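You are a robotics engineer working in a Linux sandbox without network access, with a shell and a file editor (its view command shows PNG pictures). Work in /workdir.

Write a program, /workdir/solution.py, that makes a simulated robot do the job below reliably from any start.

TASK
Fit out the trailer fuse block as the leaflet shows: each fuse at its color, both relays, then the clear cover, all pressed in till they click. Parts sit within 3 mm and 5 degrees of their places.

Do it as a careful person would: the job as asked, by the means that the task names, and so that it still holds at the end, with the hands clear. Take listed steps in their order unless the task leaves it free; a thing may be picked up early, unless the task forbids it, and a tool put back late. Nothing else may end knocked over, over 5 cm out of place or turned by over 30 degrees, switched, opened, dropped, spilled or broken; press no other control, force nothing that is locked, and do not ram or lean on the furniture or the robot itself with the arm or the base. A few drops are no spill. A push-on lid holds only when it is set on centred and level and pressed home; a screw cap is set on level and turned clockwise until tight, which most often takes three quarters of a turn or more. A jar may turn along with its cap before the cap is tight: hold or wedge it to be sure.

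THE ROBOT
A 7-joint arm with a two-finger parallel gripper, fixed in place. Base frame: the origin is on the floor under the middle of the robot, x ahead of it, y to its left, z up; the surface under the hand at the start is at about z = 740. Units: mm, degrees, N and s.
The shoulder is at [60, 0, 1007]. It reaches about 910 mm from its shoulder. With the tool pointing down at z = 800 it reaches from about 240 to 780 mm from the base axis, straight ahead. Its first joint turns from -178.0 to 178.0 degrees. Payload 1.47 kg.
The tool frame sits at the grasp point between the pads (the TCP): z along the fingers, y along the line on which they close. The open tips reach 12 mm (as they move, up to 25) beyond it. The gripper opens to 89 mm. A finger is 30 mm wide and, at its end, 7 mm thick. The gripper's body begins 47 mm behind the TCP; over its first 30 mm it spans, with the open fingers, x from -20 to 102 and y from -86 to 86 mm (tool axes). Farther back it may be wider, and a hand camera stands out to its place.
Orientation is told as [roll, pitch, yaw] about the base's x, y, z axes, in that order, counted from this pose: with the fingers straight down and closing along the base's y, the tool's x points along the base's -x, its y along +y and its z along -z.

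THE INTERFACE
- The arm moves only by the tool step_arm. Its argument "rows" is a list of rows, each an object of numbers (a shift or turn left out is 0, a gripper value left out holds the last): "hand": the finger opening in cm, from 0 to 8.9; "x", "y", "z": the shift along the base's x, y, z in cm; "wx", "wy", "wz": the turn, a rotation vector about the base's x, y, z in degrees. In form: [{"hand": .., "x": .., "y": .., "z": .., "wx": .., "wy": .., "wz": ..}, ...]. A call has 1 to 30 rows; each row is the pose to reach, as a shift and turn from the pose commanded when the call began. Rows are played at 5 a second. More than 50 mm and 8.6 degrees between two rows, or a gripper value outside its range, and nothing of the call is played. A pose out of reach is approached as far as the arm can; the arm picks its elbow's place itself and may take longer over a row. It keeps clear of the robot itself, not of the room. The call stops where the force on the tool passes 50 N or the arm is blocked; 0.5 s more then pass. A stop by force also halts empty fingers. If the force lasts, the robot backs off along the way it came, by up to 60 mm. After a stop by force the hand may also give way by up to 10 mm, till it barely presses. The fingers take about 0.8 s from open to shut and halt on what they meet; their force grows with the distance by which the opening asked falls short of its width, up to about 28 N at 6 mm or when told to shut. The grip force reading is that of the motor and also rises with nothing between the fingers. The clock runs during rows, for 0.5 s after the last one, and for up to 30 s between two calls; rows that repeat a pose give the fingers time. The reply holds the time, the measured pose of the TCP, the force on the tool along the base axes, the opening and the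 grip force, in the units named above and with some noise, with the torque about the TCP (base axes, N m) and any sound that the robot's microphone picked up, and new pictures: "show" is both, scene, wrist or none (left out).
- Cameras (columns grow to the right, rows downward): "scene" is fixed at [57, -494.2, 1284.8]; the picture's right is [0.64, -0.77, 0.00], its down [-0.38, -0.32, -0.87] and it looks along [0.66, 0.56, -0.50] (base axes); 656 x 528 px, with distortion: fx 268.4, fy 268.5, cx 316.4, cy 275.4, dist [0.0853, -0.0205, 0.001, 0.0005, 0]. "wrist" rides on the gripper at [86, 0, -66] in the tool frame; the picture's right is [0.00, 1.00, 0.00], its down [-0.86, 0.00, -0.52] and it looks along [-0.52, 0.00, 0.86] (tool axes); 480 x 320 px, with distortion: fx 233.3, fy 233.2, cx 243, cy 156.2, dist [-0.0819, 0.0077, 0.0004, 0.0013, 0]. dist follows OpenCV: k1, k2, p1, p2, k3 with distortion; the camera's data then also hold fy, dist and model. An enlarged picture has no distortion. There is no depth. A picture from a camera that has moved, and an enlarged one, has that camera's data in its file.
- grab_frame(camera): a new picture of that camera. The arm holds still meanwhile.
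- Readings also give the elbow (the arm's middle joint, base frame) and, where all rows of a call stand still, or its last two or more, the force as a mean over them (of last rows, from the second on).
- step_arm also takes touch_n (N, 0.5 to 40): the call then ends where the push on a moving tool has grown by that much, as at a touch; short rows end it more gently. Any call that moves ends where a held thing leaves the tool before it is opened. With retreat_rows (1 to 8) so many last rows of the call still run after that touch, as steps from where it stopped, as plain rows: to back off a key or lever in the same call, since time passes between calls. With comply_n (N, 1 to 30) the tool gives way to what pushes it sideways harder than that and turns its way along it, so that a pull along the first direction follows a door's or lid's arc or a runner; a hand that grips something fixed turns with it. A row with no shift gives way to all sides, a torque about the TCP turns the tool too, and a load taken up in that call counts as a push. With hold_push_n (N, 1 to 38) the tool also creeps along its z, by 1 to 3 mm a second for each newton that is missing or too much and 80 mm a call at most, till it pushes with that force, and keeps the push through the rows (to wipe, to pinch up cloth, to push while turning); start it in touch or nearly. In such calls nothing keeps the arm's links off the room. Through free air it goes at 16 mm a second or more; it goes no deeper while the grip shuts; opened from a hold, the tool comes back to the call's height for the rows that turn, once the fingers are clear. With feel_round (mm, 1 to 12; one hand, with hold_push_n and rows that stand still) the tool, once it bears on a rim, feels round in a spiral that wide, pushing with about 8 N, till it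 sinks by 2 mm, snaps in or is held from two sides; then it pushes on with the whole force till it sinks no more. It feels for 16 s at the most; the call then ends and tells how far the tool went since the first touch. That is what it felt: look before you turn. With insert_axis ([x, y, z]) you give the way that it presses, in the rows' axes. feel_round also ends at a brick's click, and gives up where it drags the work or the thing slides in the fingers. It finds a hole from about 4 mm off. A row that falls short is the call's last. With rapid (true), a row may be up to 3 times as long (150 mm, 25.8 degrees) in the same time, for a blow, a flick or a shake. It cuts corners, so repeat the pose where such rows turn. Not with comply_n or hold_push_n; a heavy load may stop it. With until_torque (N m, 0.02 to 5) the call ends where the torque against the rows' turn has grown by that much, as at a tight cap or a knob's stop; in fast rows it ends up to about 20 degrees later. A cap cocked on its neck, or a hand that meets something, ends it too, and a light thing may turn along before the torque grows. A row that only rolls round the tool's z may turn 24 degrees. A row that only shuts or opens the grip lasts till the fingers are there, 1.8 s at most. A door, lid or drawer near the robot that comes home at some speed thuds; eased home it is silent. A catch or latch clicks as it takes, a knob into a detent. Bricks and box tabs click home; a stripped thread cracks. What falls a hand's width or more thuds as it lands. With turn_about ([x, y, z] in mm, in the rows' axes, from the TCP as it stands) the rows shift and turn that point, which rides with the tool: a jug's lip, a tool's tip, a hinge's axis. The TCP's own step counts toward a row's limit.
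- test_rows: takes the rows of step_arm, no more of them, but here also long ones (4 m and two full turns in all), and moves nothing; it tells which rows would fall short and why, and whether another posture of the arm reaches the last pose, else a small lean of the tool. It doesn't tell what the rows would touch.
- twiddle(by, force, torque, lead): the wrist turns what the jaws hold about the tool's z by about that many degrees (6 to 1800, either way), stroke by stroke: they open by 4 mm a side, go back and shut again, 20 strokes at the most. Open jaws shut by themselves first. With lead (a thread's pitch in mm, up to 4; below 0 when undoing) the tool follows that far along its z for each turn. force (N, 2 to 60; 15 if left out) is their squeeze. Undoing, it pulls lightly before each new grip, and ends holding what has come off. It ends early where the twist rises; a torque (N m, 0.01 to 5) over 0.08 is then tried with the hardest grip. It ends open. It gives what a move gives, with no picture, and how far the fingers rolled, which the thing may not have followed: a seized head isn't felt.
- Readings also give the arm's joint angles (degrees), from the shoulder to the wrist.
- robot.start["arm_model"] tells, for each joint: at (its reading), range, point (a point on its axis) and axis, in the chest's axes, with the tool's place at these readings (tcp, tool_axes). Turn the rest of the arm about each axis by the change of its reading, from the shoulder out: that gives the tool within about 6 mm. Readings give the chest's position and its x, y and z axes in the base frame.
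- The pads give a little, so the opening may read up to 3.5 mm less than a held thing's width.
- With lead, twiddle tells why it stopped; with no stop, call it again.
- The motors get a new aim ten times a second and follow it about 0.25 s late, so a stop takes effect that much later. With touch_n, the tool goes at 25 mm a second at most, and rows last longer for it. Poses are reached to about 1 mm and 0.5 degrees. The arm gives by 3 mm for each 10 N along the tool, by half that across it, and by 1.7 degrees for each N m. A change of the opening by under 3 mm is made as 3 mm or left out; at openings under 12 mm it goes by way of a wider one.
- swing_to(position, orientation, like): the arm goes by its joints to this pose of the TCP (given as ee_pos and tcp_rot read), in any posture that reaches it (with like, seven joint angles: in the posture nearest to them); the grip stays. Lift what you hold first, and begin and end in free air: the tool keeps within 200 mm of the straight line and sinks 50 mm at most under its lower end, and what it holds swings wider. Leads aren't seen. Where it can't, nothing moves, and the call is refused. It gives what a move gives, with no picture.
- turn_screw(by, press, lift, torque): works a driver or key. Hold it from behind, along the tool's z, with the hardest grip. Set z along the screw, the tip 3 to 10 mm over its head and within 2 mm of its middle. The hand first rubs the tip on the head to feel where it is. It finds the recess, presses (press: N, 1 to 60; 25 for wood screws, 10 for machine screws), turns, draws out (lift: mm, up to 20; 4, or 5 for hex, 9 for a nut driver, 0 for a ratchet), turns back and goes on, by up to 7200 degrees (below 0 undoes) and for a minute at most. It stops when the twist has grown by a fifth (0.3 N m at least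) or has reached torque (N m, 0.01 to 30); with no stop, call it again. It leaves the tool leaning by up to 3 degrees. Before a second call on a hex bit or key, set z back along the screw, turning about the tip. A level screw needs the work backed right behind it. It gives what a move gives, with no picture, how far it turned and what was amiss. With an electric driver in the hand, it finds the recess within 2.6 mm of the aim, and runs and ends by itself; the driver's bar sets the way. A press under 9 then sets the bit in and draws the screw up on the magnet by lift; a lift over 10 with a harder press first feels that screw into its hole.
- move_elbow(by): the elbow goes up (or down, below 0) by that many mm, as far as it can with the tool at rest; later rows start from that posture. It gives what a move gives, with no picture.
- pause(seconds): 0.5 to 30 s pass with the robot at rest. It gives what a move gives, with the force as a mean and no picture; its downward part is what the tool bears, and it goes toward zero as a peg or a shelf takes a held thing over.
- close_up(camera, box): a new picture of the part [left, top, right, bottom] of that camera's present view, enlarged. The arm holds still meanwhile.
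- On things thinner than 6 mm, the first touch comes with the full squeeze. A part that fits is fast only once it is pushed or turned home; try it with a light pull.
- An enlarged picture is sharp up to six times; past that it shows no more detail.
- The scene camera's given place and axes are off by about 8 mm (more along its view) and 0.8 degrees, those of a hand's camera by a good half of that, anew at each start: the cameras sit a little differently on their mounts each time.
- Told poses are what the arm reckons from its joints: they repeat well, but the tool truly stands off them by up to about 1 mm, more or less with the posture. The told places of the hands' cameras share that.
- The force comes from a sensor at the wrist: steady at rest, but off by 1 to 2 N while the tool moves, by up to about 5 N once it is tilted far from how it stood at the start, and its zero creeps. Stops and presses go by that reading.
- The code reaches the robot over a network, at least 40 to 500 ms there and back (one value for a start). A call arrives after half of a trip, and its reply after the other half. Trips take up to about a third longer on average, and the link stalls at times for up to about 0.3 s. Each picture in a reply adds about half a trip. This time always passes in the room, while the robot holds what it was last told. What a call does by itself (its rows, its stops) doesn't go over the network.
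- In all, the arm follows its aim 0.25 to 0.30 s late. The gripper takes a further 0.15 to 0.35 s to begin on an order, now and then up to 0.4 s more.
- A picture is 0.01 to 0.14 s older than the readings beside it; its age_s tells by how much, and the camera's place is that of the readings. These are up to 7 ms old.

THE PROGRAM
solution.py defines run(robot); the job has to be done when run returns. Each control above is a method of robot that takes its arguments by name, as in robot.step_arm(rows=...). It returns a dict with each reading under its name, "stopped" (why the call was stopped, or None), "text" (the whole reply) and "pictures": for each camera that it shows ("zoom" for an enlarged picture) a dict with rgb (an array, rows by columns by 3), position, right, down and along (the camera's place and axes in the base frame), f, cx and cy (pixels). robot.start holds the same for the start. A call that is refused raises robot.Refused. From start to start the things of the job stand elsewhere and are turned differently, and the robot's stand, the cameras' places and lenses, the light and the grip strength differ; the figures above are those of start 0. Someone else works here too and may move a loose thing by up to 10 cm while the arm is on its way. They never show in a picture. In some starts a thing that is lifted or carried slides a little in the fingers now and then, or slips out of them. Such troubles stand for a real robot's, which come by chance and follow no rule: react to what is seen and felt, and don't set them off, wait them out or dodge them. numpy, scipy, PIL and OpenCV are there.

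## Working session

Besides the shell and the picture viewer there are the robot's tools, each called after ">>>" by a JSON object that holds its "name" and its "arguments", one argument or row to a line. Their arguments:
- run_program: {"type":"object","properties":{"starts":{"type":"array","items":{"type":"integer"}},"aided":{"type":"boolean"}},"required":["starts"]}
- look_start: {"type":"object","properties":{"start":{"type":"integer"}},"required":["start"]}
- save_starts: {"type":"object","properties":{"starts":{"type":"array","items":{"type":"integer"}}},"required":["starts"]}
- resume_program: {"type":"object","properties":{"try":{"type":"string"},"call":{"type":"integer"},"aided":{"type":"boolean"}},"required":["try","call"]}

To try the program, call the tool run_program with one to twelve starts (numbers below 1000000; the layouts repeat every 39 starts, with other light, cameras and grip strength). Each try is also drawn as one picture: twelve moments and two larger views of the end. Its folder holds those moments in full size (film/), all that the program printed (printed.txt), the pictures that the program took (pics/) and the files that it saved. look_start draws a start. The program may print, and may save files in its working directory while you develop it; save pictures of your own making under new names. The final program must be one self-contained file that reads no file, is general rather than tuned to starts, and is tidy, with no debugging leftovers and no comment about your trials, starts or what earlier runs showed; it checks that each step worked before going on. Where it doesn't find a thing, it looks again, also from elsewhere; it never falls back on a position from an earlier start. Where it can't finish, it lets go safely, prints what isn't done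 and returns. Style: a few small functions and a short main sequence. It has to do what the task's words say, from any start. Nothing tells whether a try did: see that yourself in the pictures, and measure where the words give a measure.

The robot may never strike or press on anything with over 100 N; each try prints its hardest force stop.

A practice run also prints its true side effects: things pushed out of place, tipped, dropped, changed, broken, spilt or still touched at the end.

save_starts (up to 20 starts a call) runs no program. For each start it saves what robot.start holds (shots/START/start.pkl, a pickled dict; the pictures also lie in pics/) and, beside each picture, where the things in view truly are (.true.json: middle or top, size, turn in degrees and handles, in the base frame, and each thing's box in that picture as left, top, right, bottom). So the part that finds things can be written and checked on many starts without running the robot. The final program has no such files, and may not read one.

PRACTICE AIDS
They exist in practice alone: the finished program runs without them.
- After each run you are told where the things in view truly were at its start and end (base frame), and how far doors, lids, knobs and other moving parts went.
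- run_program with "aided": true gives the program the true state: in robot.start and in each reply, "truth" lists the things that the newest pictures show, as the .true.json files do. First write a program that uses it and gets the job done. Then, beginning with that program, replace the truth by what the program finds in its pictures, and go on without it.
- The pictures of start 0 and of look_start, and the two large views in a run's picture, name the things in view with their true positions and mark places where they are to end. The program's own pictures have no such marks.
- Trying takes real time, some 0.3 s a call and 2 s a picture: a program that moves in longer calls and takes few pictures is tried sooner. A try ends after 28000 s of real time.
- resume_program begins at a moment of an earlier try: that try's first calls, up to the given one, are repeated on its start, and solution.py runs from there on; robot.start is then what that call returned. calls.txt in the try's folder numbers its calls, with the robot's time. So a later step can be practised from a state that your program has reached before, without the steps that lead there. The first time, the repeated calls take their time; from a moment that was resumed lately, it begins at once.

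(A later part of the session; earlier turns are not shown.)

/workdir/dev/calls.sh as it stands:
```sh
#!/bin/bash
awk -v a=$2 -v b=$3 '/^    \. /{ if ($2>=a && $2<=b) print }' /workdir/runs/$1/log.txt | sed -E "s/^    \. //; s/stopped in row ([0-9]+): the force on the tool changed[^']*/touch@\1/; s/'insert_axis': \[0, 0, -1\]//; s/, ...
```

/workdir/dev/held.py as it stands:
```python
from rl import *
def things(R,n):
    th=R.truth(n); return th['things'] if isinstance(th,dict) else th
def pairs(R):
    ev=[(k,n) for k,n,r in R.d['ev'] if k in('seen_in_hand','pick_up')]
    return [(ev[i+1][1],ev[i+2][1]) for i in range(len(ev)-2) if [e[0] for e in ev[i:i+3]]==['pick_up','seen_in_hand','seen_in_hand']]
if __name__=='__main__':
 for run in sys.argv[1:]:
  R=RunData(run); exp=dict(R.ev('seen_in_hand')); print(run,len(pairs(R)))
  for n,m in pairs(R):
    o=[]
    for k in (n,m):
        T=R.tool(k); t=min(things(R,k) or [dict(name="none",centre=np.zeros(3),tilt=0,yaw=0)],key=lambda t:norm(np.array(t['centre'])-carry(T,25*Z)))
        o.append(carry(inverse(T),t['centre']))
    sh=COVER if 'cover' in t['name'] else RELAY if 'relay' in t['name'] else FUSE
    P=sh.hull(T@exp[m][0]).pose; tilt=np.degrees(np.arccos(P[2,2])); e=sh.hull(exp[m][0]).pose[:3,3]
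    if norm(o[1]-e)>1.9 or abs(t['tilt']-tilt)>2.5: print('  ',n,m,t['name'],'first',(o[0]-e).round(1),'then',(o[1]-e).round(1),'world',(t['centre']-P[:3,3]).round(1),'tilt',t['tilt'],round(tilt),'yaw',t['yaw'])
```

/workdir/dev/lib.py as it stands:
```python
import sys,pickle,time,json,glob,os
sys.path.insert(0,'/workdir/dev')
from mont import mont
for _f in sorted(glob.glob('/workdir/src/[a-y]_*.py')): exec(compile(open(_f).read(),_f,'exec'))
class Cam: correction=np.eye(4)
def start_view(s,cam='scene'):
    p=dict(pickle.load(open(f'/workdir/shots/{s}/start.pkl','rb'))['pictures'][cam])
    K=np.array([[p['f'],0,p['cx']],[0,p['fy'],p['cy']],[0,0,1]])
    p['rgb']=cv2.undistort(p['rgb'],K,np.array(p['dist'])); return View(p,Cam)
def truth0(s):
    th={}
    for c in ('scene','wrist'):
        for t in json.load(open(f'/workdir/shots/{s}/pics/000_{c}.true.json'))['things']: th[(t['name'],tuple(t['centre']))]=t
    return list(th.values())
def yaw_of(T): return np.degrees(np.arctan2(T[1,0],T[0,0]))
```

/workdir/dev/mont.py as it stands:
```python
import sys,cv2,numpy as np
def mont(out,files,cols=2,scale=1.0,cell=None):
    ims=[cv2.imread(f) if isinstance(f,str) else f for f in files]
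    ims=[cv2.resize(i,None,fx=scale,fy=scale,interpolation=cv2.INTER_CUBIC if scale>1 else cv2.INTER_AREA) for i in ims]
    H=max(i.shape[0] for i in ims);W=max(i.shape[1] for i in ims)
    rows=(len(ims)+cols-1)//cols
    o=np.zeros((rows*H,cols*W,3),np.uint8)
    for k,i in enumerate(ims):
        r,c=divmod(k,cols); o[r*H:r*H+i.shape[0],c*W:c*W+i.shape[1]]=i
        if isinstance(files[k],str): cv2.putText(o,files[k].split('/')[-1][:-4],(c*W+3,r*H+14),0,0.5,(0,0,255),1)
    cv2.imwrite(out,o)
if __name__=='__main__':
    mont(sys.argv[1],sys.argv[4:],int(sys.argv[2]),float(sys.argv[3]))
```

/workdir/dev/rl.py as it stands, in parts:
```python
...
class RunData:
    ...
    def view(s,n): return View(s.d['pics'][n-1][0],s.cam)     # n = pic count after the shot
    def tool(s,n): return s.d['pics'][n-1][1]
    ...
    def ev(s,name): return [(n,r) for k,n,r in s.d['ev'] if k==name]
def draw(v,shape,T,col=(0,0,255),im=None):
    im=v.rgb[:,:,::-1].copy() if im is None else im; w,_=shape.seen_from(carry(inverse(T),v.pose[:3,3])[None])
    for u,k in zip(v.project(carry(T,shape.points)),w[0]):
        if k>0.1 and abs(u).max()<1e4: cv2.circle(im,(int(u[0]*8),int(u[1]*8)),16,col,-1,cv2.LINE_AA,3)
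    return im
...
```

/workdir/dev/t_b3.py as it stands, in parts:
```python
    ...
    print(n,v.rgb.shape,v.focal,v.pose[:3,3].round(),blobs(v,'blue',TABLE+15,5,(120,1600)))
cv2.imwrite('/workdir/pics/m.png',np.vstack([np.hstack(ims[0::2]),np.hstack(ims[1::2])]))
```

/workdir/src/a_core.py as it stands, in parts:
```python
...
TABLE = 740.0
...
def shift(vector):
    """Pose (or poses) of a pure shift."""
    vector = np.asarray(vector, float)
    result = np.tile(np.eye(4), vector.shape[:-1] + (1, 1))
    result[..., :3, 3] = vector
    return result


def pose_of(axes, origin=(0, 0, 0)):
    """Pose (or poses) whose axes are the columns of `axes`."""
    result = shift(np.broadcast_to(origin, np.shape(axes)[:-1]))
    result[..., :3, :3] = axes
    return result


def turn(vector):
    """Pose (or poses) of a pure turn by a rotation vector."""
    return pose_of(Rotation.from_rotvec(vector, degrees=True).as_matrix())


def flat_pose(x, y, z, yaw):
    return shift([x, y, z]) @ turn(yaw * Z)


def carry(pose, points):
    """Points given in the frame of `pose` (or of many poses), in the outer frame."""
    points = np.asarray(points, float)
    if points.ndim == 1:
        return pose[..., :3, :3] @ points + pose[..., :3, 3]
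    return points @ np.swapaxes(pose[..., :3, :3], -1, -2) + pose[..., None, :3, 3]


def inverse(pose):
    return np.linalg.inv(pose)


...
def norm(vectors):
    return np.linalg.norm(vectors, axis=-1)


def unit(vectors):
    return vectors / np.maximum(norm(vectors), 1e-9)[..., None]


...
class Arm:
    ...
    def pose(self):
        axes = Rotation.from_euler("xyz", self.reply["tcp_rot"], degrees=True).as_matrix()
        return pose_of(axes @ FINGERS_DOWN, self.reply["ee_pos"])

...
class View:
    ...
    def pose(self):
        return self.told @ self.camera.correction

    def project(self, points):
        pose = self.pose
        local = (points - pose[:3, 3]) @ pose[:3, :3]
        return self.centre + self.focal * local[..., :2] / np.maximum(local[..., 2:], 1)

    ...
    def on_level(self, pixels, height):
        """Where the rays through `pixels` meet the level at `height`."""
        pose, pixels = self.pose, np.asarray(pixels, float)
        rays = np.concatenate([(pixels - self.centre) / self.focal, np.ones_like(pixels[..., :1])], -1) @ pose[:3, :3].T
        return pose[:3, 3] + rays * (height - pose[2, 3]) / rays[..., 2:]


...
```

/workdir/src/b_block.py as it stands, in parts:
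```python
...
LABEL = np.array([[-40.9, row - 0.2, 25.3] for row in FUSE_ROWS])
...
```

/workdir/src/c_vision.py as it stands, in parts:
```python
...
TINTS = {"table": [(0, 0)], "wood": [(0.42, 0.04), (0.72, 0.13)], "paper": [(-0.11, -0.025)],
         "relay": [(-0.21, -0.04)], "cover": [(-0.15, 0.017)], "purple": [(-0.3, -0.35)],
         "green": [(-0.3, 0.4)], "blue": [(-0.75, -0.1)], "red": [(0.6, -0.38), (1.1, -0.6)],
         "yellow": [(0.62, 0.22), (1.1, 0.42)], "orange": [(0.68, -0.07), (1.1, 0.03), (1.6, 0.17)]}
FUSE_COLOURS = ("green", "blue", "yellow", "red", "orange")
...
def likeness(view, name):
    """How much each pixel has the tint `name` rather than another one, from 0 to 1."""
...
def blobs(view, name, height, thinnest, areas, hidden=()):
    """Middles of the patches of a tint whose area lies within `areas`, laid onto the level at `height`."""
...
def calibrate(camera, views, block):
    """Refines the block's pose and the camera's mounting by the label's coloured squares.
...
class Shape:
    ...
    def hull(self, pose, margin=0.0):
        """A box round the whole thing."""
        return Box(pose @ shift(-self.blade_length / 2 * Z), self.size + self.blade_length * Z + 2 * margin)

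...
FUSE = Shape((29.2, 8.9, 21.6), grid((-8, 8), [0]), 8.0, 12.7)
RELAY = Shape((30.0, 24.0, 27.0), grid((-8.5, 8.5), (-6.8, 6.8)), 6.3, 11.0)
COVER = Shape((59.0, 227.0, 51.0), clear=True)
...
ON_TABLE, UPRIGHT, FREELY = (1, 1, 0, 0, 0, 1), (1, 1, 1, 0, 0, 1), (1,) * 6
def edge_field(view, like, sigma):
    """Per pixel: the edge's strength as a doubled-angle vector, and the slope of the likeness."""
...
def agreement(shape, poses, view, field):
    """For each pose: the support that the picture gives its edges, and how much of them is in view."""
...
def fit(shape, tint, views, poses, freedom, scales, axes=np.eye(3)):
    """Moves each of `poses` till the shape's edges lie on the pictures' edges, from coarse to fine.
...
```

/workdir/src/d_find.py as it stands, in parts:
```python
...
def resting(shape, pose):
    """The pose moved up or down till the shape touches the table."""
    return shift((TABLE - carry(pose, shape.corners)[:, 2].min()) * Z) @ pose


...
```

```bash
cd /workdir && for r in 016_start1 016_start3 016_start4 016_start5 016_start6 016_start10; do echo $r; tail -16 runs/$r/log.txt | grep -E "hold_push|touch_n': 3" | sed -E "s/^    \. //; s/stopped in row ([0-9]+): the force on the tool changed[^']*/touch@\1/; s/'insert_axis': \[0, 0, -1\]//; s/, /,/g; s/\[-?[0-9]+(,-?[0-9]+){6}\]//; s/'//g; s/step_ //" | cut -c1-200; done; grep -h -o "heard[^']*" runs/016*/log.txt | sort | uniq -c;  W=250 dev/calls.sh 016_start5 124 131
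```

```text
016_start1
710 {touch_n: 3} 1071.0 [579.8,-240.5,840.4] [-0.2,0.0,-179.9] F [0.2,1.5,0.4] w 0.0  [touch@13]
711 {hold_push_n: 18,comply_n: 1.5,} 1073.6 [580.5,-240.5,839.8] [0.0,0.1,-179.8] F [-1.0,2.4,18.2] w 0.0  
712 {hold_push_n: 26,comply_n: 1.5,} 1076.2 [580.4,-240.3,838.7] [0.1,0.1,-179.8] F [-1.7,2.4,26.3] w 0.0  [heard: snap]
713 {hold_push_n: 1.5,comply_n: 1.5,} 1078.9 [576.6,-238.6,839.6] [-0.5,-1.0,-179.8] F [1.8,1.3,2.1] w 0.0  
016_start3
711 {touch_n: 3} 986.0 [579.2,-139.1,840.5] [-0.1,-0.1,-179.7] F [-0.4,-0.4,0.1] w 0.0  [touch@12]
712 {hold_push_n: 18,comply_n: 1.5,} 988.6 [579.1,-139.0,839.9] [0.2,0.4,-179.7] F [-1.6,0.6,18.9] w 0.0  
713 {hold_push_n: 26,comply_n: 1.5,} 991.2 [579.1,-138.7,838.8] [0.4,-0.1,-179.7] F [-2.3,0.3,26.0] w 0.0  [heard: snap]
714 {hold_push_n: 1.5,comply_n: 1.5,} 993.8 [575.3,-137.8,839.6] [0.1,-0.6,-180.0] F [-0.2,-0.8,2.4] w 0.0  
016_start4
612 {touch_n: 3} 1088.9 [529.5,-239.1,839.6] [-0.1,0.0,-179.9] F [0.4,0.2,0.4] w 0.0  [touch@12]
613 {hold_push_n: 18,comply_n: 1.5,} 1091.9 [529.5,-238.9,838.2] [0.1,0.1,-180.0] F [-0.5,0.3,17.2] w 0.0  [heard: snap]
614 {hold_push_n: 1.5,comply_n: 1.5,} 1094.8 [526.0,-237.4,838.5] [-0.3,-0.7,-180.0] F [0.3,0.0,1.1] w 0.0  
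016_start5
856 {touch_n: 3} 1311.6 [580.4,-38.8,840.0] [-0.3,-0.1,-180.0] F [-0.5,0.7,0.4] w 0.0  [touch@12]
857 {hold_push_n: 18,comply_n: 1.5,} 1314.3 [580.2,-38.4,838.6] [-0.1,0.2,-180.0] F [-0.5,1.4,16.7] w 0.0  [heard: snap]
858 {hold_push_n: 1.5,comply_n: 1.5,} 1316.9 [577.4,-38.8,839.0] [-0.1,-0.5,-180.0] F [1.6,0.6,2.5] w 0.0  
016_start6
579 {touch_n: 3} 872.5 [579.1,380.7,840.2] [0.2,0.0,-135.0] F [0.1,-0.1,0.7] w 0.0  [touch@12]
580 {hold_push_n: 18,comply_n: 1.5,} 875.1 [579.5,380.8,838.7] [0.3,0.4,-135.0] F [0.8,-0.4,17.0] w 0.0  [heard: snap]
581 {hold_push_n: 1.5,comply_n: 1.5,} 877.7 [577.2,379.3,839.0] [0.1,-0.5,-135.0] F [0.8,1.0,2.4] w 0.0  
016_start10
792 {touch_n: 3} 1252.0 [580.3,-40.3,840.6] [0.1,0.0,-179.9] F [-1.6,-0.3,0.6] w 0.0  [touch@12]
793 {hold_push_n: 18,comply_n: 1.5,} 1254.7 [580.1,-40.5,838.9] [0.1,0.2,-179.9] F [-2.8,0.1,17.7] w 0.0  [heard: snap]
794 {hold_push_n: 1.5,comply_n: 1.5,} 1257.4 [576.5,-39.5,839.4] [0.1,-0.5,-179.9] F [-0.9,-0.5,1.3] w 0.0  
     47 heard: snap
      2 heard: thud
124 swing  174.2 [580.2,53.4,872.3] [0.0,-0.2,-179.8] F [-0.3,-0.3,-0.1] w 0.0  
125 {touch_n: 6} 176.4 [580.2,52.8,840.8] [-0.1,-0.2,180.0] F [-0.3,-0.4,-0.3] w 0.0  
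126 {touch_n: 3} 178.7 [580.1,53.2,832.7] [-0.1,-0.2,180.0] F [-0.2,-0.1,0.1] w 0.0  [touch@8]
127 {hold_push_n: 18,comply_n: 1.5,} 181.4 [580.0,53.3,830.4] [-0.2,0.5,-180.0] F [-2.9,-0.4,18.6] w 0.0  
128 {hold_push_n: 26,comply_n: 1.5,} 182.6 [579.6,53.4,826.5] [-0.2,0.6,-180.0] F [-1.0,0.2,0.8] w 0.0  [heard: snap,stopped in row 4: the force on the tool passed its limit at 50 N (the readings are from after the stop); the c]
129 {hold_push_n: 1.5,comply_n: 1.5,} 185.3 [579.9,53.4,826.5] [-0.2,0.6,-180.0] F [-0.6,-0.1,2.5] w 0.0  
130  186.5 [579.7,53.4,871.1] [-0.2,0.7,-180.0] F [-0.4,0.0,0.0] w 0.0  
131 swing  188.5 [588.1,138.5,996.1] [0.2,16.1,-165.1] F [-0.1,-0.1,-0.2] w 0.0  
```

```bash
cd /workdir/dev && cat > t_ch.py <<'EOF'
from rl import *
from held import things
ims=[]
for run in ['015_start0','016_start1','016_start3','016_start4','016_start5','016_start6','016_start10']:
    R=RunData(run); (n,e),(m,_)=R.ev('seen_in_hand')[-2:]; held=e[0]
    for k in (n-1,n,m):
        v=R.view(k); P=R.tool(max(k,n))@held
        offs=np.arange(-100,101,1.0); like=likeness(v,'cover')
        f=edge_field(v,like,max(1,0.8*v.focal/norm((v.pose-P)[:3,3])))
        s,w=agreement(COVER,P@shift(offs[:,None]*Y),v,f); sc=s-0.3*w
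        t=[t for t in things(R,k) if 'cover' in t['name']]
        q=fit(COVER,'cover',[v],[P]*3,ON_TABLE,(2,1,0.4))
        top=[i for i in np.argsort(-sc) if 0<i<200 and sc[i]>=sc[i-1] and sc[i]>=sc[i+1]][:3]
        print(run,k,'true',carry(inverse(P),t[0]['centre']).round(1) if t else None,[(offs[i],round(sc[i],1)) for i in top],'fit',(inverse(P)@q[0])[:3,3].round(1),round(q[1],2))
        if run[-1] in '015' and run!='016_start10': ims.append(cv2.resize(draw(v,COVER,P),(400,267)))
cv2.imwrite('/workdir/pics/m.png',np.vstack([np.hstack(ims[i:i+3]) for i in range(0,len(ims),3)]))
EOF
python t_ch.py
```

```text
015_start0 117 true [ 2.4 -9.7  1.9] [(np.float64(20.0), np.float64(1.6)), (np.float64(13.0), np.float64(1.4)), (np.float64(24.0), np.float64(1.2))] fit [ 2.5 10.1  0. ] 0.25
015_start0 118 true [ 0.2 -9.3  2.9] [(np.float64(16.0), np.float64(2.1)), (np.float64(0.0), np.float64(2.1)), (np.float64(6.0), np.float64(2.1))] fit [0.2 1.1 0. ] 0.34
015_start0 119 true [ 1.2 -8.9  1.5] [(np.float64(3.0), np.float64(2.0)), (np.float64(1.0), np.float64(2.0)), (np.float64(16.0), np.float64(1.9))] fit [-0.   1.7  0. ] 0.31
016_start1 117 true [ 0.  -0.6 -0.5] [(np.float64(7.0), np.float64(5.8)), (np.float64(16.0), np.float64(5.0)), (np.float64(30.0), np.float64(4.1))] fit [ 0.4  4.5 -0. ] 0.42
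016_start1 118 true [ 0.  -0.6  0.5] [(np.float64(29.0), np.float64(1.3)), (np.float64(31.0), np.float64(1.2)), (np.float64(27.0), np.float64(1.2))] fit [ 1.7  5.9 -0. ] 0.21
016_start1 119 true [-0.4 -0.2 -0.2] [(np.float64(7.0), np.float64(1.6)), (np.float64(1.0), np.float64(1.5)), (np.float64(12.0), np.float64(1.5))] fit [-1.  -1.3  0. ] 0.23
016_start3 134 true [ 0.8 -0.2 -0.5] [(np.float64(27.0), np.float64(4.7)), (np.float64(2.0), np.float64(4.0)), (np.float64(-1.0), np.float64(3.7))] fit [0.5 0.7 0. ] 0.31
016_start3 135 true [-0.2 -0.1  0.5] [(np.float64(7.0), np.float64(2.0)), (np.float64(3.0), np.float64(1.8)), (np.float64(5.0), np.float64(1.7))] fit [-0.6  1.8 -0. ] 0.35
016_start3 136 true [0.5 0.3 0.6] [(np.float64(22.0), np.float64(3.6)), (np.float64(20.0), np.float64(3.5)), (np.float64(-3.0), np.float64(2.5))] fit [-0.5 -2.   0. ] 0.38
016_start4 95 true [-1.   0.   2.6] [(np.float64(3.0), np.float64(-0.2)), (np.float64(7.0), np.float64(-0.2)), (np.float64(-97.0), np.float64(-0.5))] fit [ 3.8  3.5 -0. ] 0.23
016_start4 96 true [-1.   0.   3.6] [(np.float64(-86.0), np.float64(-0.8)), (np.float64(5.0), np.float64(-0.9)), (np.float64(7.0), np.float64(-0.9))] fit [ 3.3  4.8 -0. ] 0.15
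016_start4 97 true [-0.7 -0.5  2.6] [(np.float64(-7.0), np.float64(0.4)), (np.float64(-1.0), np.float64(0.4)), (np.float64(5.0), np.float64(0.3))] fit [ 0.7 -3.6  0. ] 0.25
016_start5 133 true [-1.3  2.8 -0.5] [(np.float64(-28.0), np.float64(-1.9)), (np.float64(-32.0), np.float64(-2.1)), (np.float64(-5.0), np.float64(-2.3))] fit [-2.4  4.7 -0. ] 0.31
016_start5 134 true [-0.4  3.2  0.5] [(np.float64(-53.0), np.float64(-0.2)), (np.float64(-28.0), np.float64(-0.3)), (np.float64(-58.0), np.float64(-0.3))] fit [-1.8  2.2 -0. ] 0.24
016_start5 135 true [-0.1  3.7 -0.4] [(np.float64(38.0), np.float64(0.9)), (np.float64(16.0), np.float64(0.8)), (np.float64(-14.0), np.float64(0.7))] fit [-1.9  1.4 -0. ] 0.29
016_start6 96 true [ 1.3  0.8 -0.5] [(np.float64(3.0), np.float64(7.0)), (np.float64(-1.0), np.float64(6.7)), (np.float64(-39.0), np.float64(5.4))] fit [0.3 2.5 0. ] 0.43
016_start6 97 true [0.6 1.6 0.5] [(np.float64(-17.0), np.float64(3.1)), (np.float64(-20.0), np.float64(3.1)), (np.float64(1.0), np.float64(2.9))] fit [-0.8  2.  -0. ] 0.31
016_start6 98 true [0.6 1.1 0. ] [(np.float64(1.0), np.float64(3.7)), (np.float64(-3.0), np.float64(3.4)), (np.float64(-16.0), np.float64(3.0))] fit [-0.9  0.2 -0. ] 0.36
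016_start10 114 true [ 0.5  0.1 -0.5] [(np.float64(1.0), np.float64(1.9)), (np.float64(-4.0), np.float64(1.4)), (np.float64(28.0), np.float64(1.3))] fit [1.3 0.6 0. ] 0.33
016_start10 115 true [0.5 0.1 0.5] [(np.float64(1.0), np.float64(1.4)), (np.float64(-31.0), np.float64(1.3)), (np.float64(-34.0), np.float64(1.1))] fit [ 1.  -4.4 -0. ] 0.26
016_start10 116 true [-0.4  0.4 -0.1] [(np.float64(-52.0), np.float64(2.4)), (np.float64(-29.0), np.float64(2.4)), (np.float64(1.0), np.float64(2.3))] fit [-0.1  1.2  0. ] 0.27
```

View /workdir/pics/m.png

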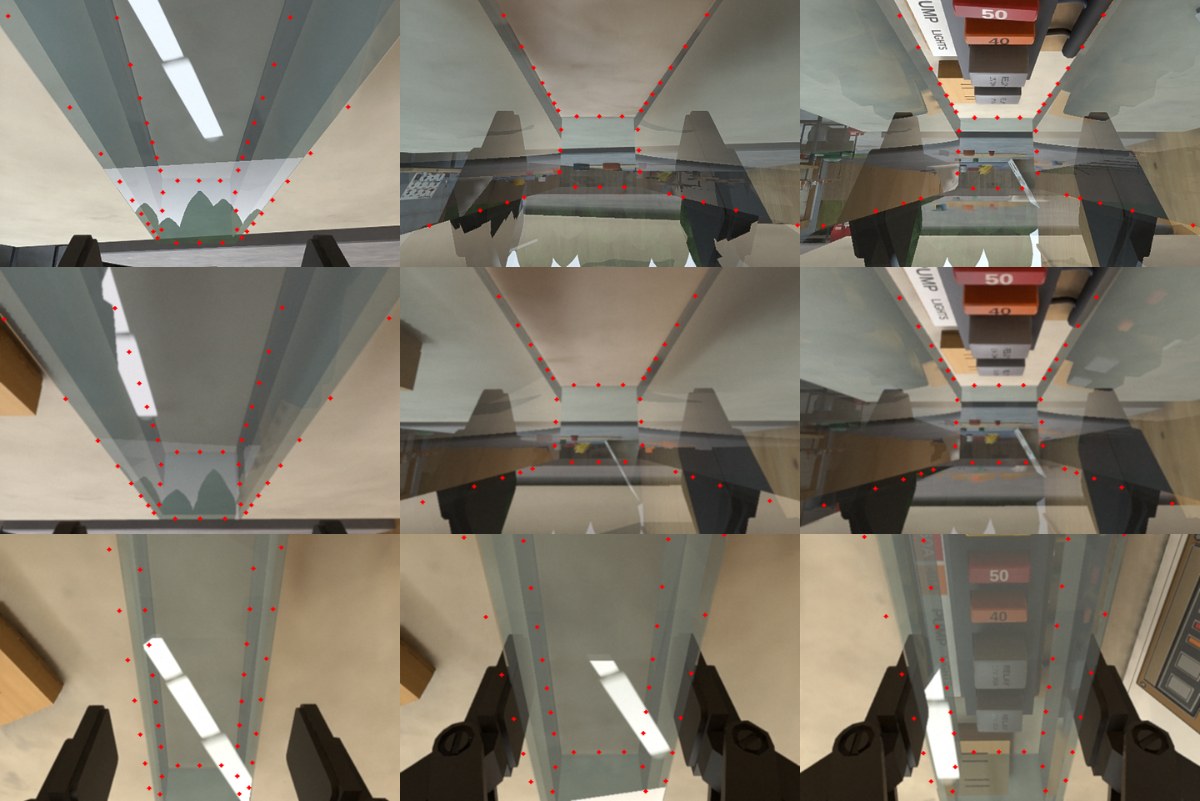

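```bash
cd /workdir/dev && cat > t_cal2.py <<'EOF'
from rl import *
import scipy.optimize as so
_ls=least_squares
def least_squares(f,x,**k):
    r=_ls(f,x,**k); e=f(r.x)[:-6].reshape(-1,2); J=r.jac
    sd=np.sqrt(np.diag(np.linalg.inv(J.T@J)))*max(e.std(),0.1)
    print('   n',len(e),'rms',e.std().round(2),'max',np.abs(e).max().round(2),'x',r.x.round(2),'\n     sd',sd.round(2)); return r
import lib; lib.least_squares=least_squares
for run in ['016_start1','016_start3','016_start4','016_start5','016_start6','016_start10']:
    R=RunData(run); n=R.ev('calibrate')[0][0]; print(run,n)
    lib.calibrate(R.cam,[R.view(k) for k in range(n-4,n+1)],R.block)
ims=[cv2.resize(RunData('016_start5').view(k).rgb[:,:,::-1],(420,280)) for k in range(8,13)]
cv2.imwrite('/workdir/pics/m.png',np.vstack([np.hstack(ims[:3]),np.hstack(ims[3:]+ims[:1])]))
EOF
python t_cal2.py
```

```text
016_start1 13
   n 25 rms 0.1 max 0.22 x [ 0.26 -0.38 13.95  0.22  0.09  0.3  -0.    0.    0.  ] 
     sd [0.09 0.1  0.06 0.02 0.02 0.02 0.05 0.05 0.04]
016_start3 13
   n 25 rms 0.11 max 0.37 x [ 4.21  1.62  4.03 -0.48  0.01 -0.43  0.   -0.   -0.  ] 
     sd [0.1  0.1  0.07 0.03 0.02 0.02 0.05 0.05 0.04]
016_start4 13
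   n 25 rms 0.08 max 0.19 x [ 4.09 -5.24  0.57  0.28 -0.12  0.45 -0.    0.    0.  ] 
     sd [0.09 0.1  0.06 0.02 0.02 0.02 0.04 0.04 0.04]
016_start5 12
   n 25 rms 0.19 max 0.5 x [ 0.68  0.05 -9.83 -1.14 -0.61  0.51  0.    0.   -0.  ] 
     sd [0.23 0.22 0.15 0.05 0.05 0.04 0.08 0.09 0.08]
016_start6 15
   n 25 rms 0.09 max 0.32 x [-1.69  4.25  1.52  0.2  -0.18 -0.31 -0.   -0.   -0.  ] 
     sd [0.1  0.1  0.06 0.02 0.02 0.02 0.04 0.05 0.04]
016_start10 12
   n 24 rms 0.12 max 0.3 x [-2.32 -3.73  1.43  0.33  0.21 -0.02 -0.   -0.    0.  ] 
     sd [0.12 0.12 0.08 0.03 0.03 0.03 0.05 0.05 0.05]
```

```bash
cd /workdir/dev && cat > t_cal3.py <<'EOF'
from rl import *
for run in ['016_start1','016_start3','016_start4','016_start5','016_start6','016_start10']:
    R=RunData(run); n=R.ev('calibrate')[0][0]; views=[R.view(k) for k in range(n-4,n+1)]; block=R.block; camera=R.cam
    S=[]
    for (i,view), colour in product(enumerate(views), FUSE_COLOURS):
        for middle in blobs(view, colour, TABLE + LABEL[0, 2], 0.8, (270, 430)):
            place = carry(inverse(block), middle)
            if abs(place[0] - LABEL[0, 0]) < 14 and LABEL[-1, 1] - 20 < place[1] < LABEL[0, 1] + 20: S.append((view,FUSE_COLOURS.index(colour),view.project(middle),i))
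    def mis(v,mode):
        camera.correction = shift(v[:3]) @ turn(v[3:6])
        sq = carry(block @ flat_pose(*v[6:8], v[10]*(mode&2>0), v[8]), LABEL)
        e=[(view.on_level(view.centre+(px-view.centre)*(1+v[9]/100*(mode&1)), sq[0, 2]) - sq[c])[:2] for view,c,px,i in S]
        return np.r_[np.ravel(e), v[:3]/12, v[3:6]/1.2, v[9]/3, v[10]/3]
    for mode in (0,1,2,3):
        r=least_squares(mis,np.zeros(11),args=(mode,)); e=r.fun[:-8].reshape(-1,2)
        print(run,mode,e.std().round(3),r.x.round(2))
        if mode==0 and run[-1]=='5': print(np.c_[[s[3] for s in S],[s[1] for s in S],e].round(2).T, views[0].focal, views[0].rgb.shape)
EOF
python t_cal3.py
```

```text
016_start1 0 0.104 [ 0.26 -0.39 13.92  0.21  0.09  0.29 -0.   -0.    0.    0.    0.  ]
016_start1 1 0.108 [ 0.26 -0.11 13.01  0.29  0.09  0.3  -0.02 -0.    0.   -0.49  0.  ]
016_start1 2 0.098 [ 0.26 -0.69 14.11  0.17  0.09  0.29  0.08 -0.    0.    0.   -0.26]
016_start1 3 0.102 [ 0.26 -0.49 13.19  0.24  0.09  0.29  0.1  -0.    0.   -0.55 -0.36]
016_start3 0 0.106 [ 4.2   1.65  4.03 -0.47  0.01 -0.43 -0.01 -0.01 -0.    0.    0.  ]
016_start3 1 0.106 [ 4.21  1.9   3.15 -0.41  0.01 -0.43 -0.02 -0.01 -0.   -0.46  0.  ]
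016_start3 2 0.106 [ 4.2   1.62  4.05 -0.48  0.01 -0.43  0.   -0.01 -0.    0.   -0.02]
016_start3 3 0.105 [ 4.21  1.78  3.21 -0.42  0.01 -0.43  0.02 -0.01 -0.   -0.47 -0.11]
016_start4 0 0.084 [ 4.09 -5.24  0.57  0.28 -0.12  0.45 -0.    0.    0.    0.    0.  ]
016_start4 1 0.084 [ 4.1  -5.29  0.74  0.26 -0.12  0.45  0.    0.    0.    0.09  0.  ]
016_start4 2 0.071 [ 4.09 -5.79  0.94  0.21 -0.11  0.45  0.15  0.    0.    0.   -0.49]
016_start4 3 0.071 [ 4.09 -5.8   0.96  0.21 -0.11  0.45  0.15  0.    0.    0.01 -0.49]
016_start5 0 0.193 [ 0.61  0.14 -9.85 -1.12 -0.6   0.51  0.   -0.01 -0.01  0.    0.  ]
[[ 0.    0.    0.    0.    0.    1.    1.    1.    1.    1.    2.    2.
   2.    2.    2.    3.    3.    3.    3.    3.    4.    4.    4.    4.
   4.  ]
 [ 0.    1.    2.    3.    4.    0.    1.    2.    3.    4.    0.    1.
   2.    3.    4.    0.    1.    2.    3.    4.    0.    1.    2.    3.
   4.  ]
 [-0.11 -0.21 -0.11 -0.17 -0.04 -0.23 -0.24 -0.26 -0.05 -0.06  0.07  0.12
   0.1   0.13  0.2  -0.04  0.02 -0.05 -0.03  0.07  0.41  0.32  0.14  0.09
  -0.05]
 [-0.06  0.14  0.28  0.26  0.47  0.18  0.21  0.17  0.03  0.08  0.11  0.01
  -0.06 -0.15 -0.08 -0.24 -0.26 -0.3  -0.42 -0.36  0.    0.15  0.18 -0.09
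  -0.24]] 400.3 (320, 480, 3)
016_start5 1 0.193 [ 0.61  0.06 -9.53 -1.14 -0.6   0.51  0.   -0.01 -0.01  0.15  0.  ]
016_start5 2 0.194 [ 0.61  0.29 -9.94 -1.1  -0.6   0.51 -0.04 -0.01 -0.01 -0.    0.12]
016_start5 3 0.194 [ 0.6   0.23 -9.6  -1.13 -0.6   0.51 -0.04 -0.01 -0.01  0.18  0.15]
016_start6 0 0.087 [-1.68  4.25  1.51  0.2  -0.18 -0.31 -0.01 -0.01 -0.    0.    0.  ]
016_start6 1 0.086 [-1.69  4.15  1.82  0.17 -0.18 -0.3  -0.   -0.01 -0.    0.16  0.  ]
016_start6 2 0.07 [-1.68  3.37  2.07  0.09 -0.18 -0.31  0.24 -0.01 -0.    0.   -0.76]
016_start6 3 0.07 [-1.68  3.35  2.15  0.08 -0.18 -0.31  0.23 -0.01 -0.    0.05 -0.75]
016_start10 0 0.116 [-2.33 -3.75  1.42  0.32  0.21 -0.02 -0.    0.01  0.01  0.    0.  ]
016_start10 1 0.116 [-2.33 -3.78  1.52  0.32  0.21 -0.02  0.    0.01  0.01  0.05  0.  ]
016_start10 2 0.094 [-2.28 -4.68  2.03  0.2   0.2  -0.03  0.25  0.    0.    0.   -0.8 ]
016_start10 3 0.094 [-2.28 -4.66  1.91  0.21  0.2  -0.03  0.25  0.    0.   -0.07 -0.81]
```

```bash
cd /workdir/dev && cat > t_lev.py <<'EOF'
from rl import *
from held import things
for run in sys.argv[1:]:
    R=RunData(run)
    for kind in ('fit_part','fit_cover'):
      for n,(P,q) in R.ev(kind):
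        th=things(R,n)
        if not th: continue
        t=min(th,key=lambda t:norm(np.array(t['centre'])-P[:3,3]))
        sh=COVER if 'cover' in t['name'] else RELAY if 'relay' in t['name'] else FUSE
        tint='cover' if sh is COVER else 'relay' if sh is RELAY else t['name'].split()[0]
        if tint not in TINTS: continue
        views=[R.view(k) for k in (n-2,n-1,n)]
        F=fit(sh,tint,views,P,FREELY,(1,0.7,0.4))[0]
        axis=F[:3,np.abs(F[2,:3]).argmax()]; ang=np.degrees(np.arccos(abs(axis[2])))
        L=pose_of((turn(ang*unit(np.cross(axis*np.sign(axis[2]),Z)))@F)[:3,:3],F[:3,3])
        fs=[fit(sh,tint,views,s,f,(1.2,0.8,0.4)) for s,f in ((F,FREELY),(L,UPRIGHT),(resting(sh,L),ON_TABLE))]
        print(run[4:],n,t['name'][:8],'true tilt',t['tilt'],'z0',t['foot_top_z'][0],'| ang %.0f'%ang,'q',[round(float(f[1]),2) for f in fs],'err',[round(float(norm(sh.hull(f[0]).pose[:3,3]-t['centre'])),1) for f in fs],flush=True)
EOF
(python t_lev.py 016_start1 016_start3 016_start4 > /tmp/l1.txt &  python t_lev.py 016_start5 016_start6 016_start10 > /tmp/l2.txt; wait); cat /tmp/l1.txt /tmp/l2.txt | awk '{print}' | grep -v -E "true tilt 90 z0 740.0 \| ang [012] " ; cat /tmp/l1.txt /tmp/l2.txt | grep -E "true tilt 90 z0 740.0 \| ang [012] " | sed -E 's/.*q \[([0-9.]+), ([0-9.]+), ([0-9.]+)\].*/\1 \3/' | awk '{printf "%.2f/%.2f ", $1,$2-$1}'
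```

```text
start1 17 green fu true tilt 90 z0 740.0 | ang 3 q [0.83, 0.81, 0.81] err [1.4, 1.4, 1.4]
start1 23 green fu true tilt 90 z0 740.0 | ang 3 q [0.82, 0.8, 0.8] err [0.9, 0.9, 0.7]
start1 30 green fu true tilt 90 z0 740.0 | ang 4 q [0.81, 0.81, 0.81] err [1.4, 1.3, 1.3]
start1 37 blue fus true tilt 105 z0 740.0 | ang 16 q [0.77, 0.65, 0.58] err [1.5, 1.5, 4.7]
start1 41 blue fus true tilt 90 z0 740.0 | ang 3 q [0.81, 0.81, 0.81] err [1.5, 1.5, 1.4]
start1 67 yellow f true tilt 90 z0 740.0 | ang 3 q [0.76, 0.73, 0.74] err [1.2, 1.3, 1.3]
start1 74 red fuse true tilt 90 z0 740.0 | ang 5 q [0.79, 0.79, 0.79] err [1.8, 1.6, 1.5]
start1 81 red fuse true tilt 90 z0 740.0 | ang 3 q [0.83, 0.84, 0.84] err [0.7, 0.5, 0.7]
start1 95 orange f true tilt 90 z0 740.0 | ang 4 q [0.8, 0.8, 0.79] err [1.1, 1.1, 1.2]
start1 116 fuse blo true tilt 0 z0 740.0 | ang 2 q [0.61, 0.6, 0.57] err [1.2, 1.4, 0.8]
start3 79 orange f true tilt 90 z0 740.0 | ang 3 q [0.84, 0.84, 0.84] err [1.4, 1.2, 1.0]
start3 85 orange f true tilt 90 z0 740.0 | ang 4 q [0.86, 0.86, 0.86] err [1.5, 1.3, 1.2]
start3 133 fuse blo true tilt 0 z0 740.0 | ang 0 q [0.62, 0.62, 0.59] err [1.1, 1.1, 0.9]
start4 31 blue fus true tilt 90 z0 740.0 | ang 3 q [0.8, 0.8, 0.7] err [1.6, 1.7, 1.0]
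start4 45 yellow f true tilt 90 z0 740.0 | ang 5 q [0.76, 0.76, 0.71] err [1.0, 1.1, 0.7]
start4 59 red fuse true tilt 90 z0 740.0 | ang 3 q [0.8, 0.8, 0.71] err [1.2, 0.9, 0.7]
start4 66 orange f true tilt 90 z0 740.0 | ang 5 q [0.75, 0.73, 0.67] err [2.6, 1.4, 0.5]
start4 73 orange f true tilt 90 z0 740.0 | ang 3 q [0.77, 0.79, 0.75] err [1.4, 1.4, 1.4]
start4 80 relay true tilt 90 z0 740.0 | ang 3 q [0.58, 0.55, 0.5] err [2.3, 1.9, 1.4]
start4 87 relay true tilt 0 z0 749.0 | ang 2 q [0.73, 0.71, 0.41] err [3.5, 3.3, 9.1]
start4 94 fuse blo true tilt 0 z0 740.0 | ang 0 q [0.55, 0.55, 0.48] err [2.9, 2.7, 1.7]
start5 37 blue fus true tilt 90 z0 740.0 | ang 5 q [0.61, 0.61, 0.53] err [3.9, 4.1, 1.6]
start5 43 blue fus true tilt 90 z0 740.0 | ang 3 q [0.52, 0.53, 0.53] err [3.4, 1.8, 1.8]
start5 50 blue fus true tilt 90 z0 786.0 | ang 2 q [0.81, 0.79, 0.29] err [2.4, 2.2, 45.7]
start5 57 blue fus true tilt 90 z0 740.0 | ang 4 q [0.56, 0.57, 0.56] err [2.1, 1.5, 2.1]
start5 64 yellow f true tilt 90 z0 740.0 | ang 6 q [0.76, 0.76, 0.74] err [2.9, 2.8, 2.6]
start5 75 yellow f true tilt 90 z0 740.0 | ang 5 q [0.61, 0.61, 0.57] err [3.3, 3.7, 2.4]
start5 82 yellow f true tilt 90 z0 740.0 | ang 8 q [0.7, 0.66, 0.65] err [1.5, 1.4, 1.4]
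start5 89 red fuse true tilt 90 z0 740.0 | ang 3 q [0.71, 0.71, 0.68] err [2.0, 2.1, 1.5]
start5 128 fuse blo true tilt 0 z0 740.0 | ang 2 q [0.53, 0.48, 0.43] err [4.3, 4.3, 3.9]
start5 132 fuse blo true tilt 0 z0 740.0 | ang 2 q [0.56, 0.51, 0.5] err [2.9, 3.3, 3.2]
start6 19 green fu true tilt 90 z0 740.0 | ang 4 q [0.78, 0.78, 0.78] err [1.8, 2.0, 1.9]
start6 44 yellow f true tilt 90 z0 740.0 | ang 4 q [0.78, 0.77, 0.77] err [1.2, 1.3, 1.2]
start6 48 yellow f true tilt 90 z0 740.0 | ang 3 q [0.81, 0.8, 0.79] err [1.2, 1.3, 1.3]
start6 55 red fuse true tilt 90 z0 740.0 | ang 3 q [0.83, 0.82, 0.82] err [1.5, 1.6, 1.6]
start6 62 orange f true tilt 90 z0 740.0 | ang 4 q [0.83, 0.83, 0.83] err [1.8, 1.7, 1.7]
start6 90 fuse blo true tilt 0 z0 740.0 | ang 1 q [0.6, 0.6, 0.58] err [1.8, 1.8, 1.7]
start6 95 fuse blo true tilt 0 z0 740.0 | ang 1 q [0.57, 0.56, 0.55] err [2.3, 1.9, 1.9]
start10 16 green fu true tilt 90 z0 740.0 | ang 3 q [0.81, 0.81, 0.8] err [1.4, 1.7, 1.4]
start10 22 green fu true tilt 90 z0 740.0 | ang 3 q [0.8, 0.79, 0.79] err [1.0, 0.9, 0.9]
start10 29 green fu true tilt 90 z0 740.0 | ang 3 q [0.84, 0.82, 0.81] err [1.0, 1.0, 0.8]
start10 36 blue fus true tilt 90 z0 740.0 | ang 3 q [0.8, 0.8, 0.79] err [0.8, 1.0, 0.9]
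start10 43 blue fus true tilt 90 z0 740.0 | ang 3 q [0.78, 0.78, 0.78] err [1.0, 1.1, 1.0]
start10 50 yellow f true tilt 90 z0 740.0 | ang 3 q [0.8, 0.81, 0.79] err [1.9, 1.9, 1.5]
start10 57 yellow f true tilt 90 z0 786.0 | ang 2 q [0.97, 0.97, 0.31] err [1.3, 1.2, 45.7]
start10 64 yellow f true tilt 80 z0 782.0 | ang 10 q [0.97, 0.86, 0.29] err [1.3, 0.9, 44.7]
start10 71 red fuse true tilt 90 z0 740.0 | ang 3 q [0.86, 0.85, 0.84] err [1.7, 1.7, 1.5]
start10 85 orange f true tilt 90 z0 740.0 | ang 6 q [0.82, 0.82, 0.82] err [0.7, 0.7, 0.7]
start10 92 relay true tilt 105 z0 740.0 | ang 17 q [0.61, 0.47, 0.48] err [1.0, 4.9, 5.4]
start10 113 fuse blo true tilt 0 z0 740.0 | ang 1 q [0.6, 0.6, 0.58] err [1.3, 0.9, 0.5]
0.77/-0.02 0.79/-0.02 0.80/0.00 0.81/-0.02 0.58/-0.03 0.59/-0.01 0.83/-0.01 0.79/0.00 0.76/-0.02 0.84/-0.01 0.85/0.00 0.60/0.00 0.58/-0.01 0.81/-0.12 0.79/-0.07 0.75/-0.06 0.80/-0.04 0.69/-0.06 0.57/0.01 0.81/-0.04 0.76/0.00 0.79/-0.11 0.72/-0.02 0.54/0.00 0.42/-0.04 0.54/-0.03 0.84/-0.02 0.80/-0.01 0.78/-0.01 0.57/0.00 0.58/-0.01 0.59/-0.02 0.80/-0.01 0.59/-0.01 0.60/-0.01 
```

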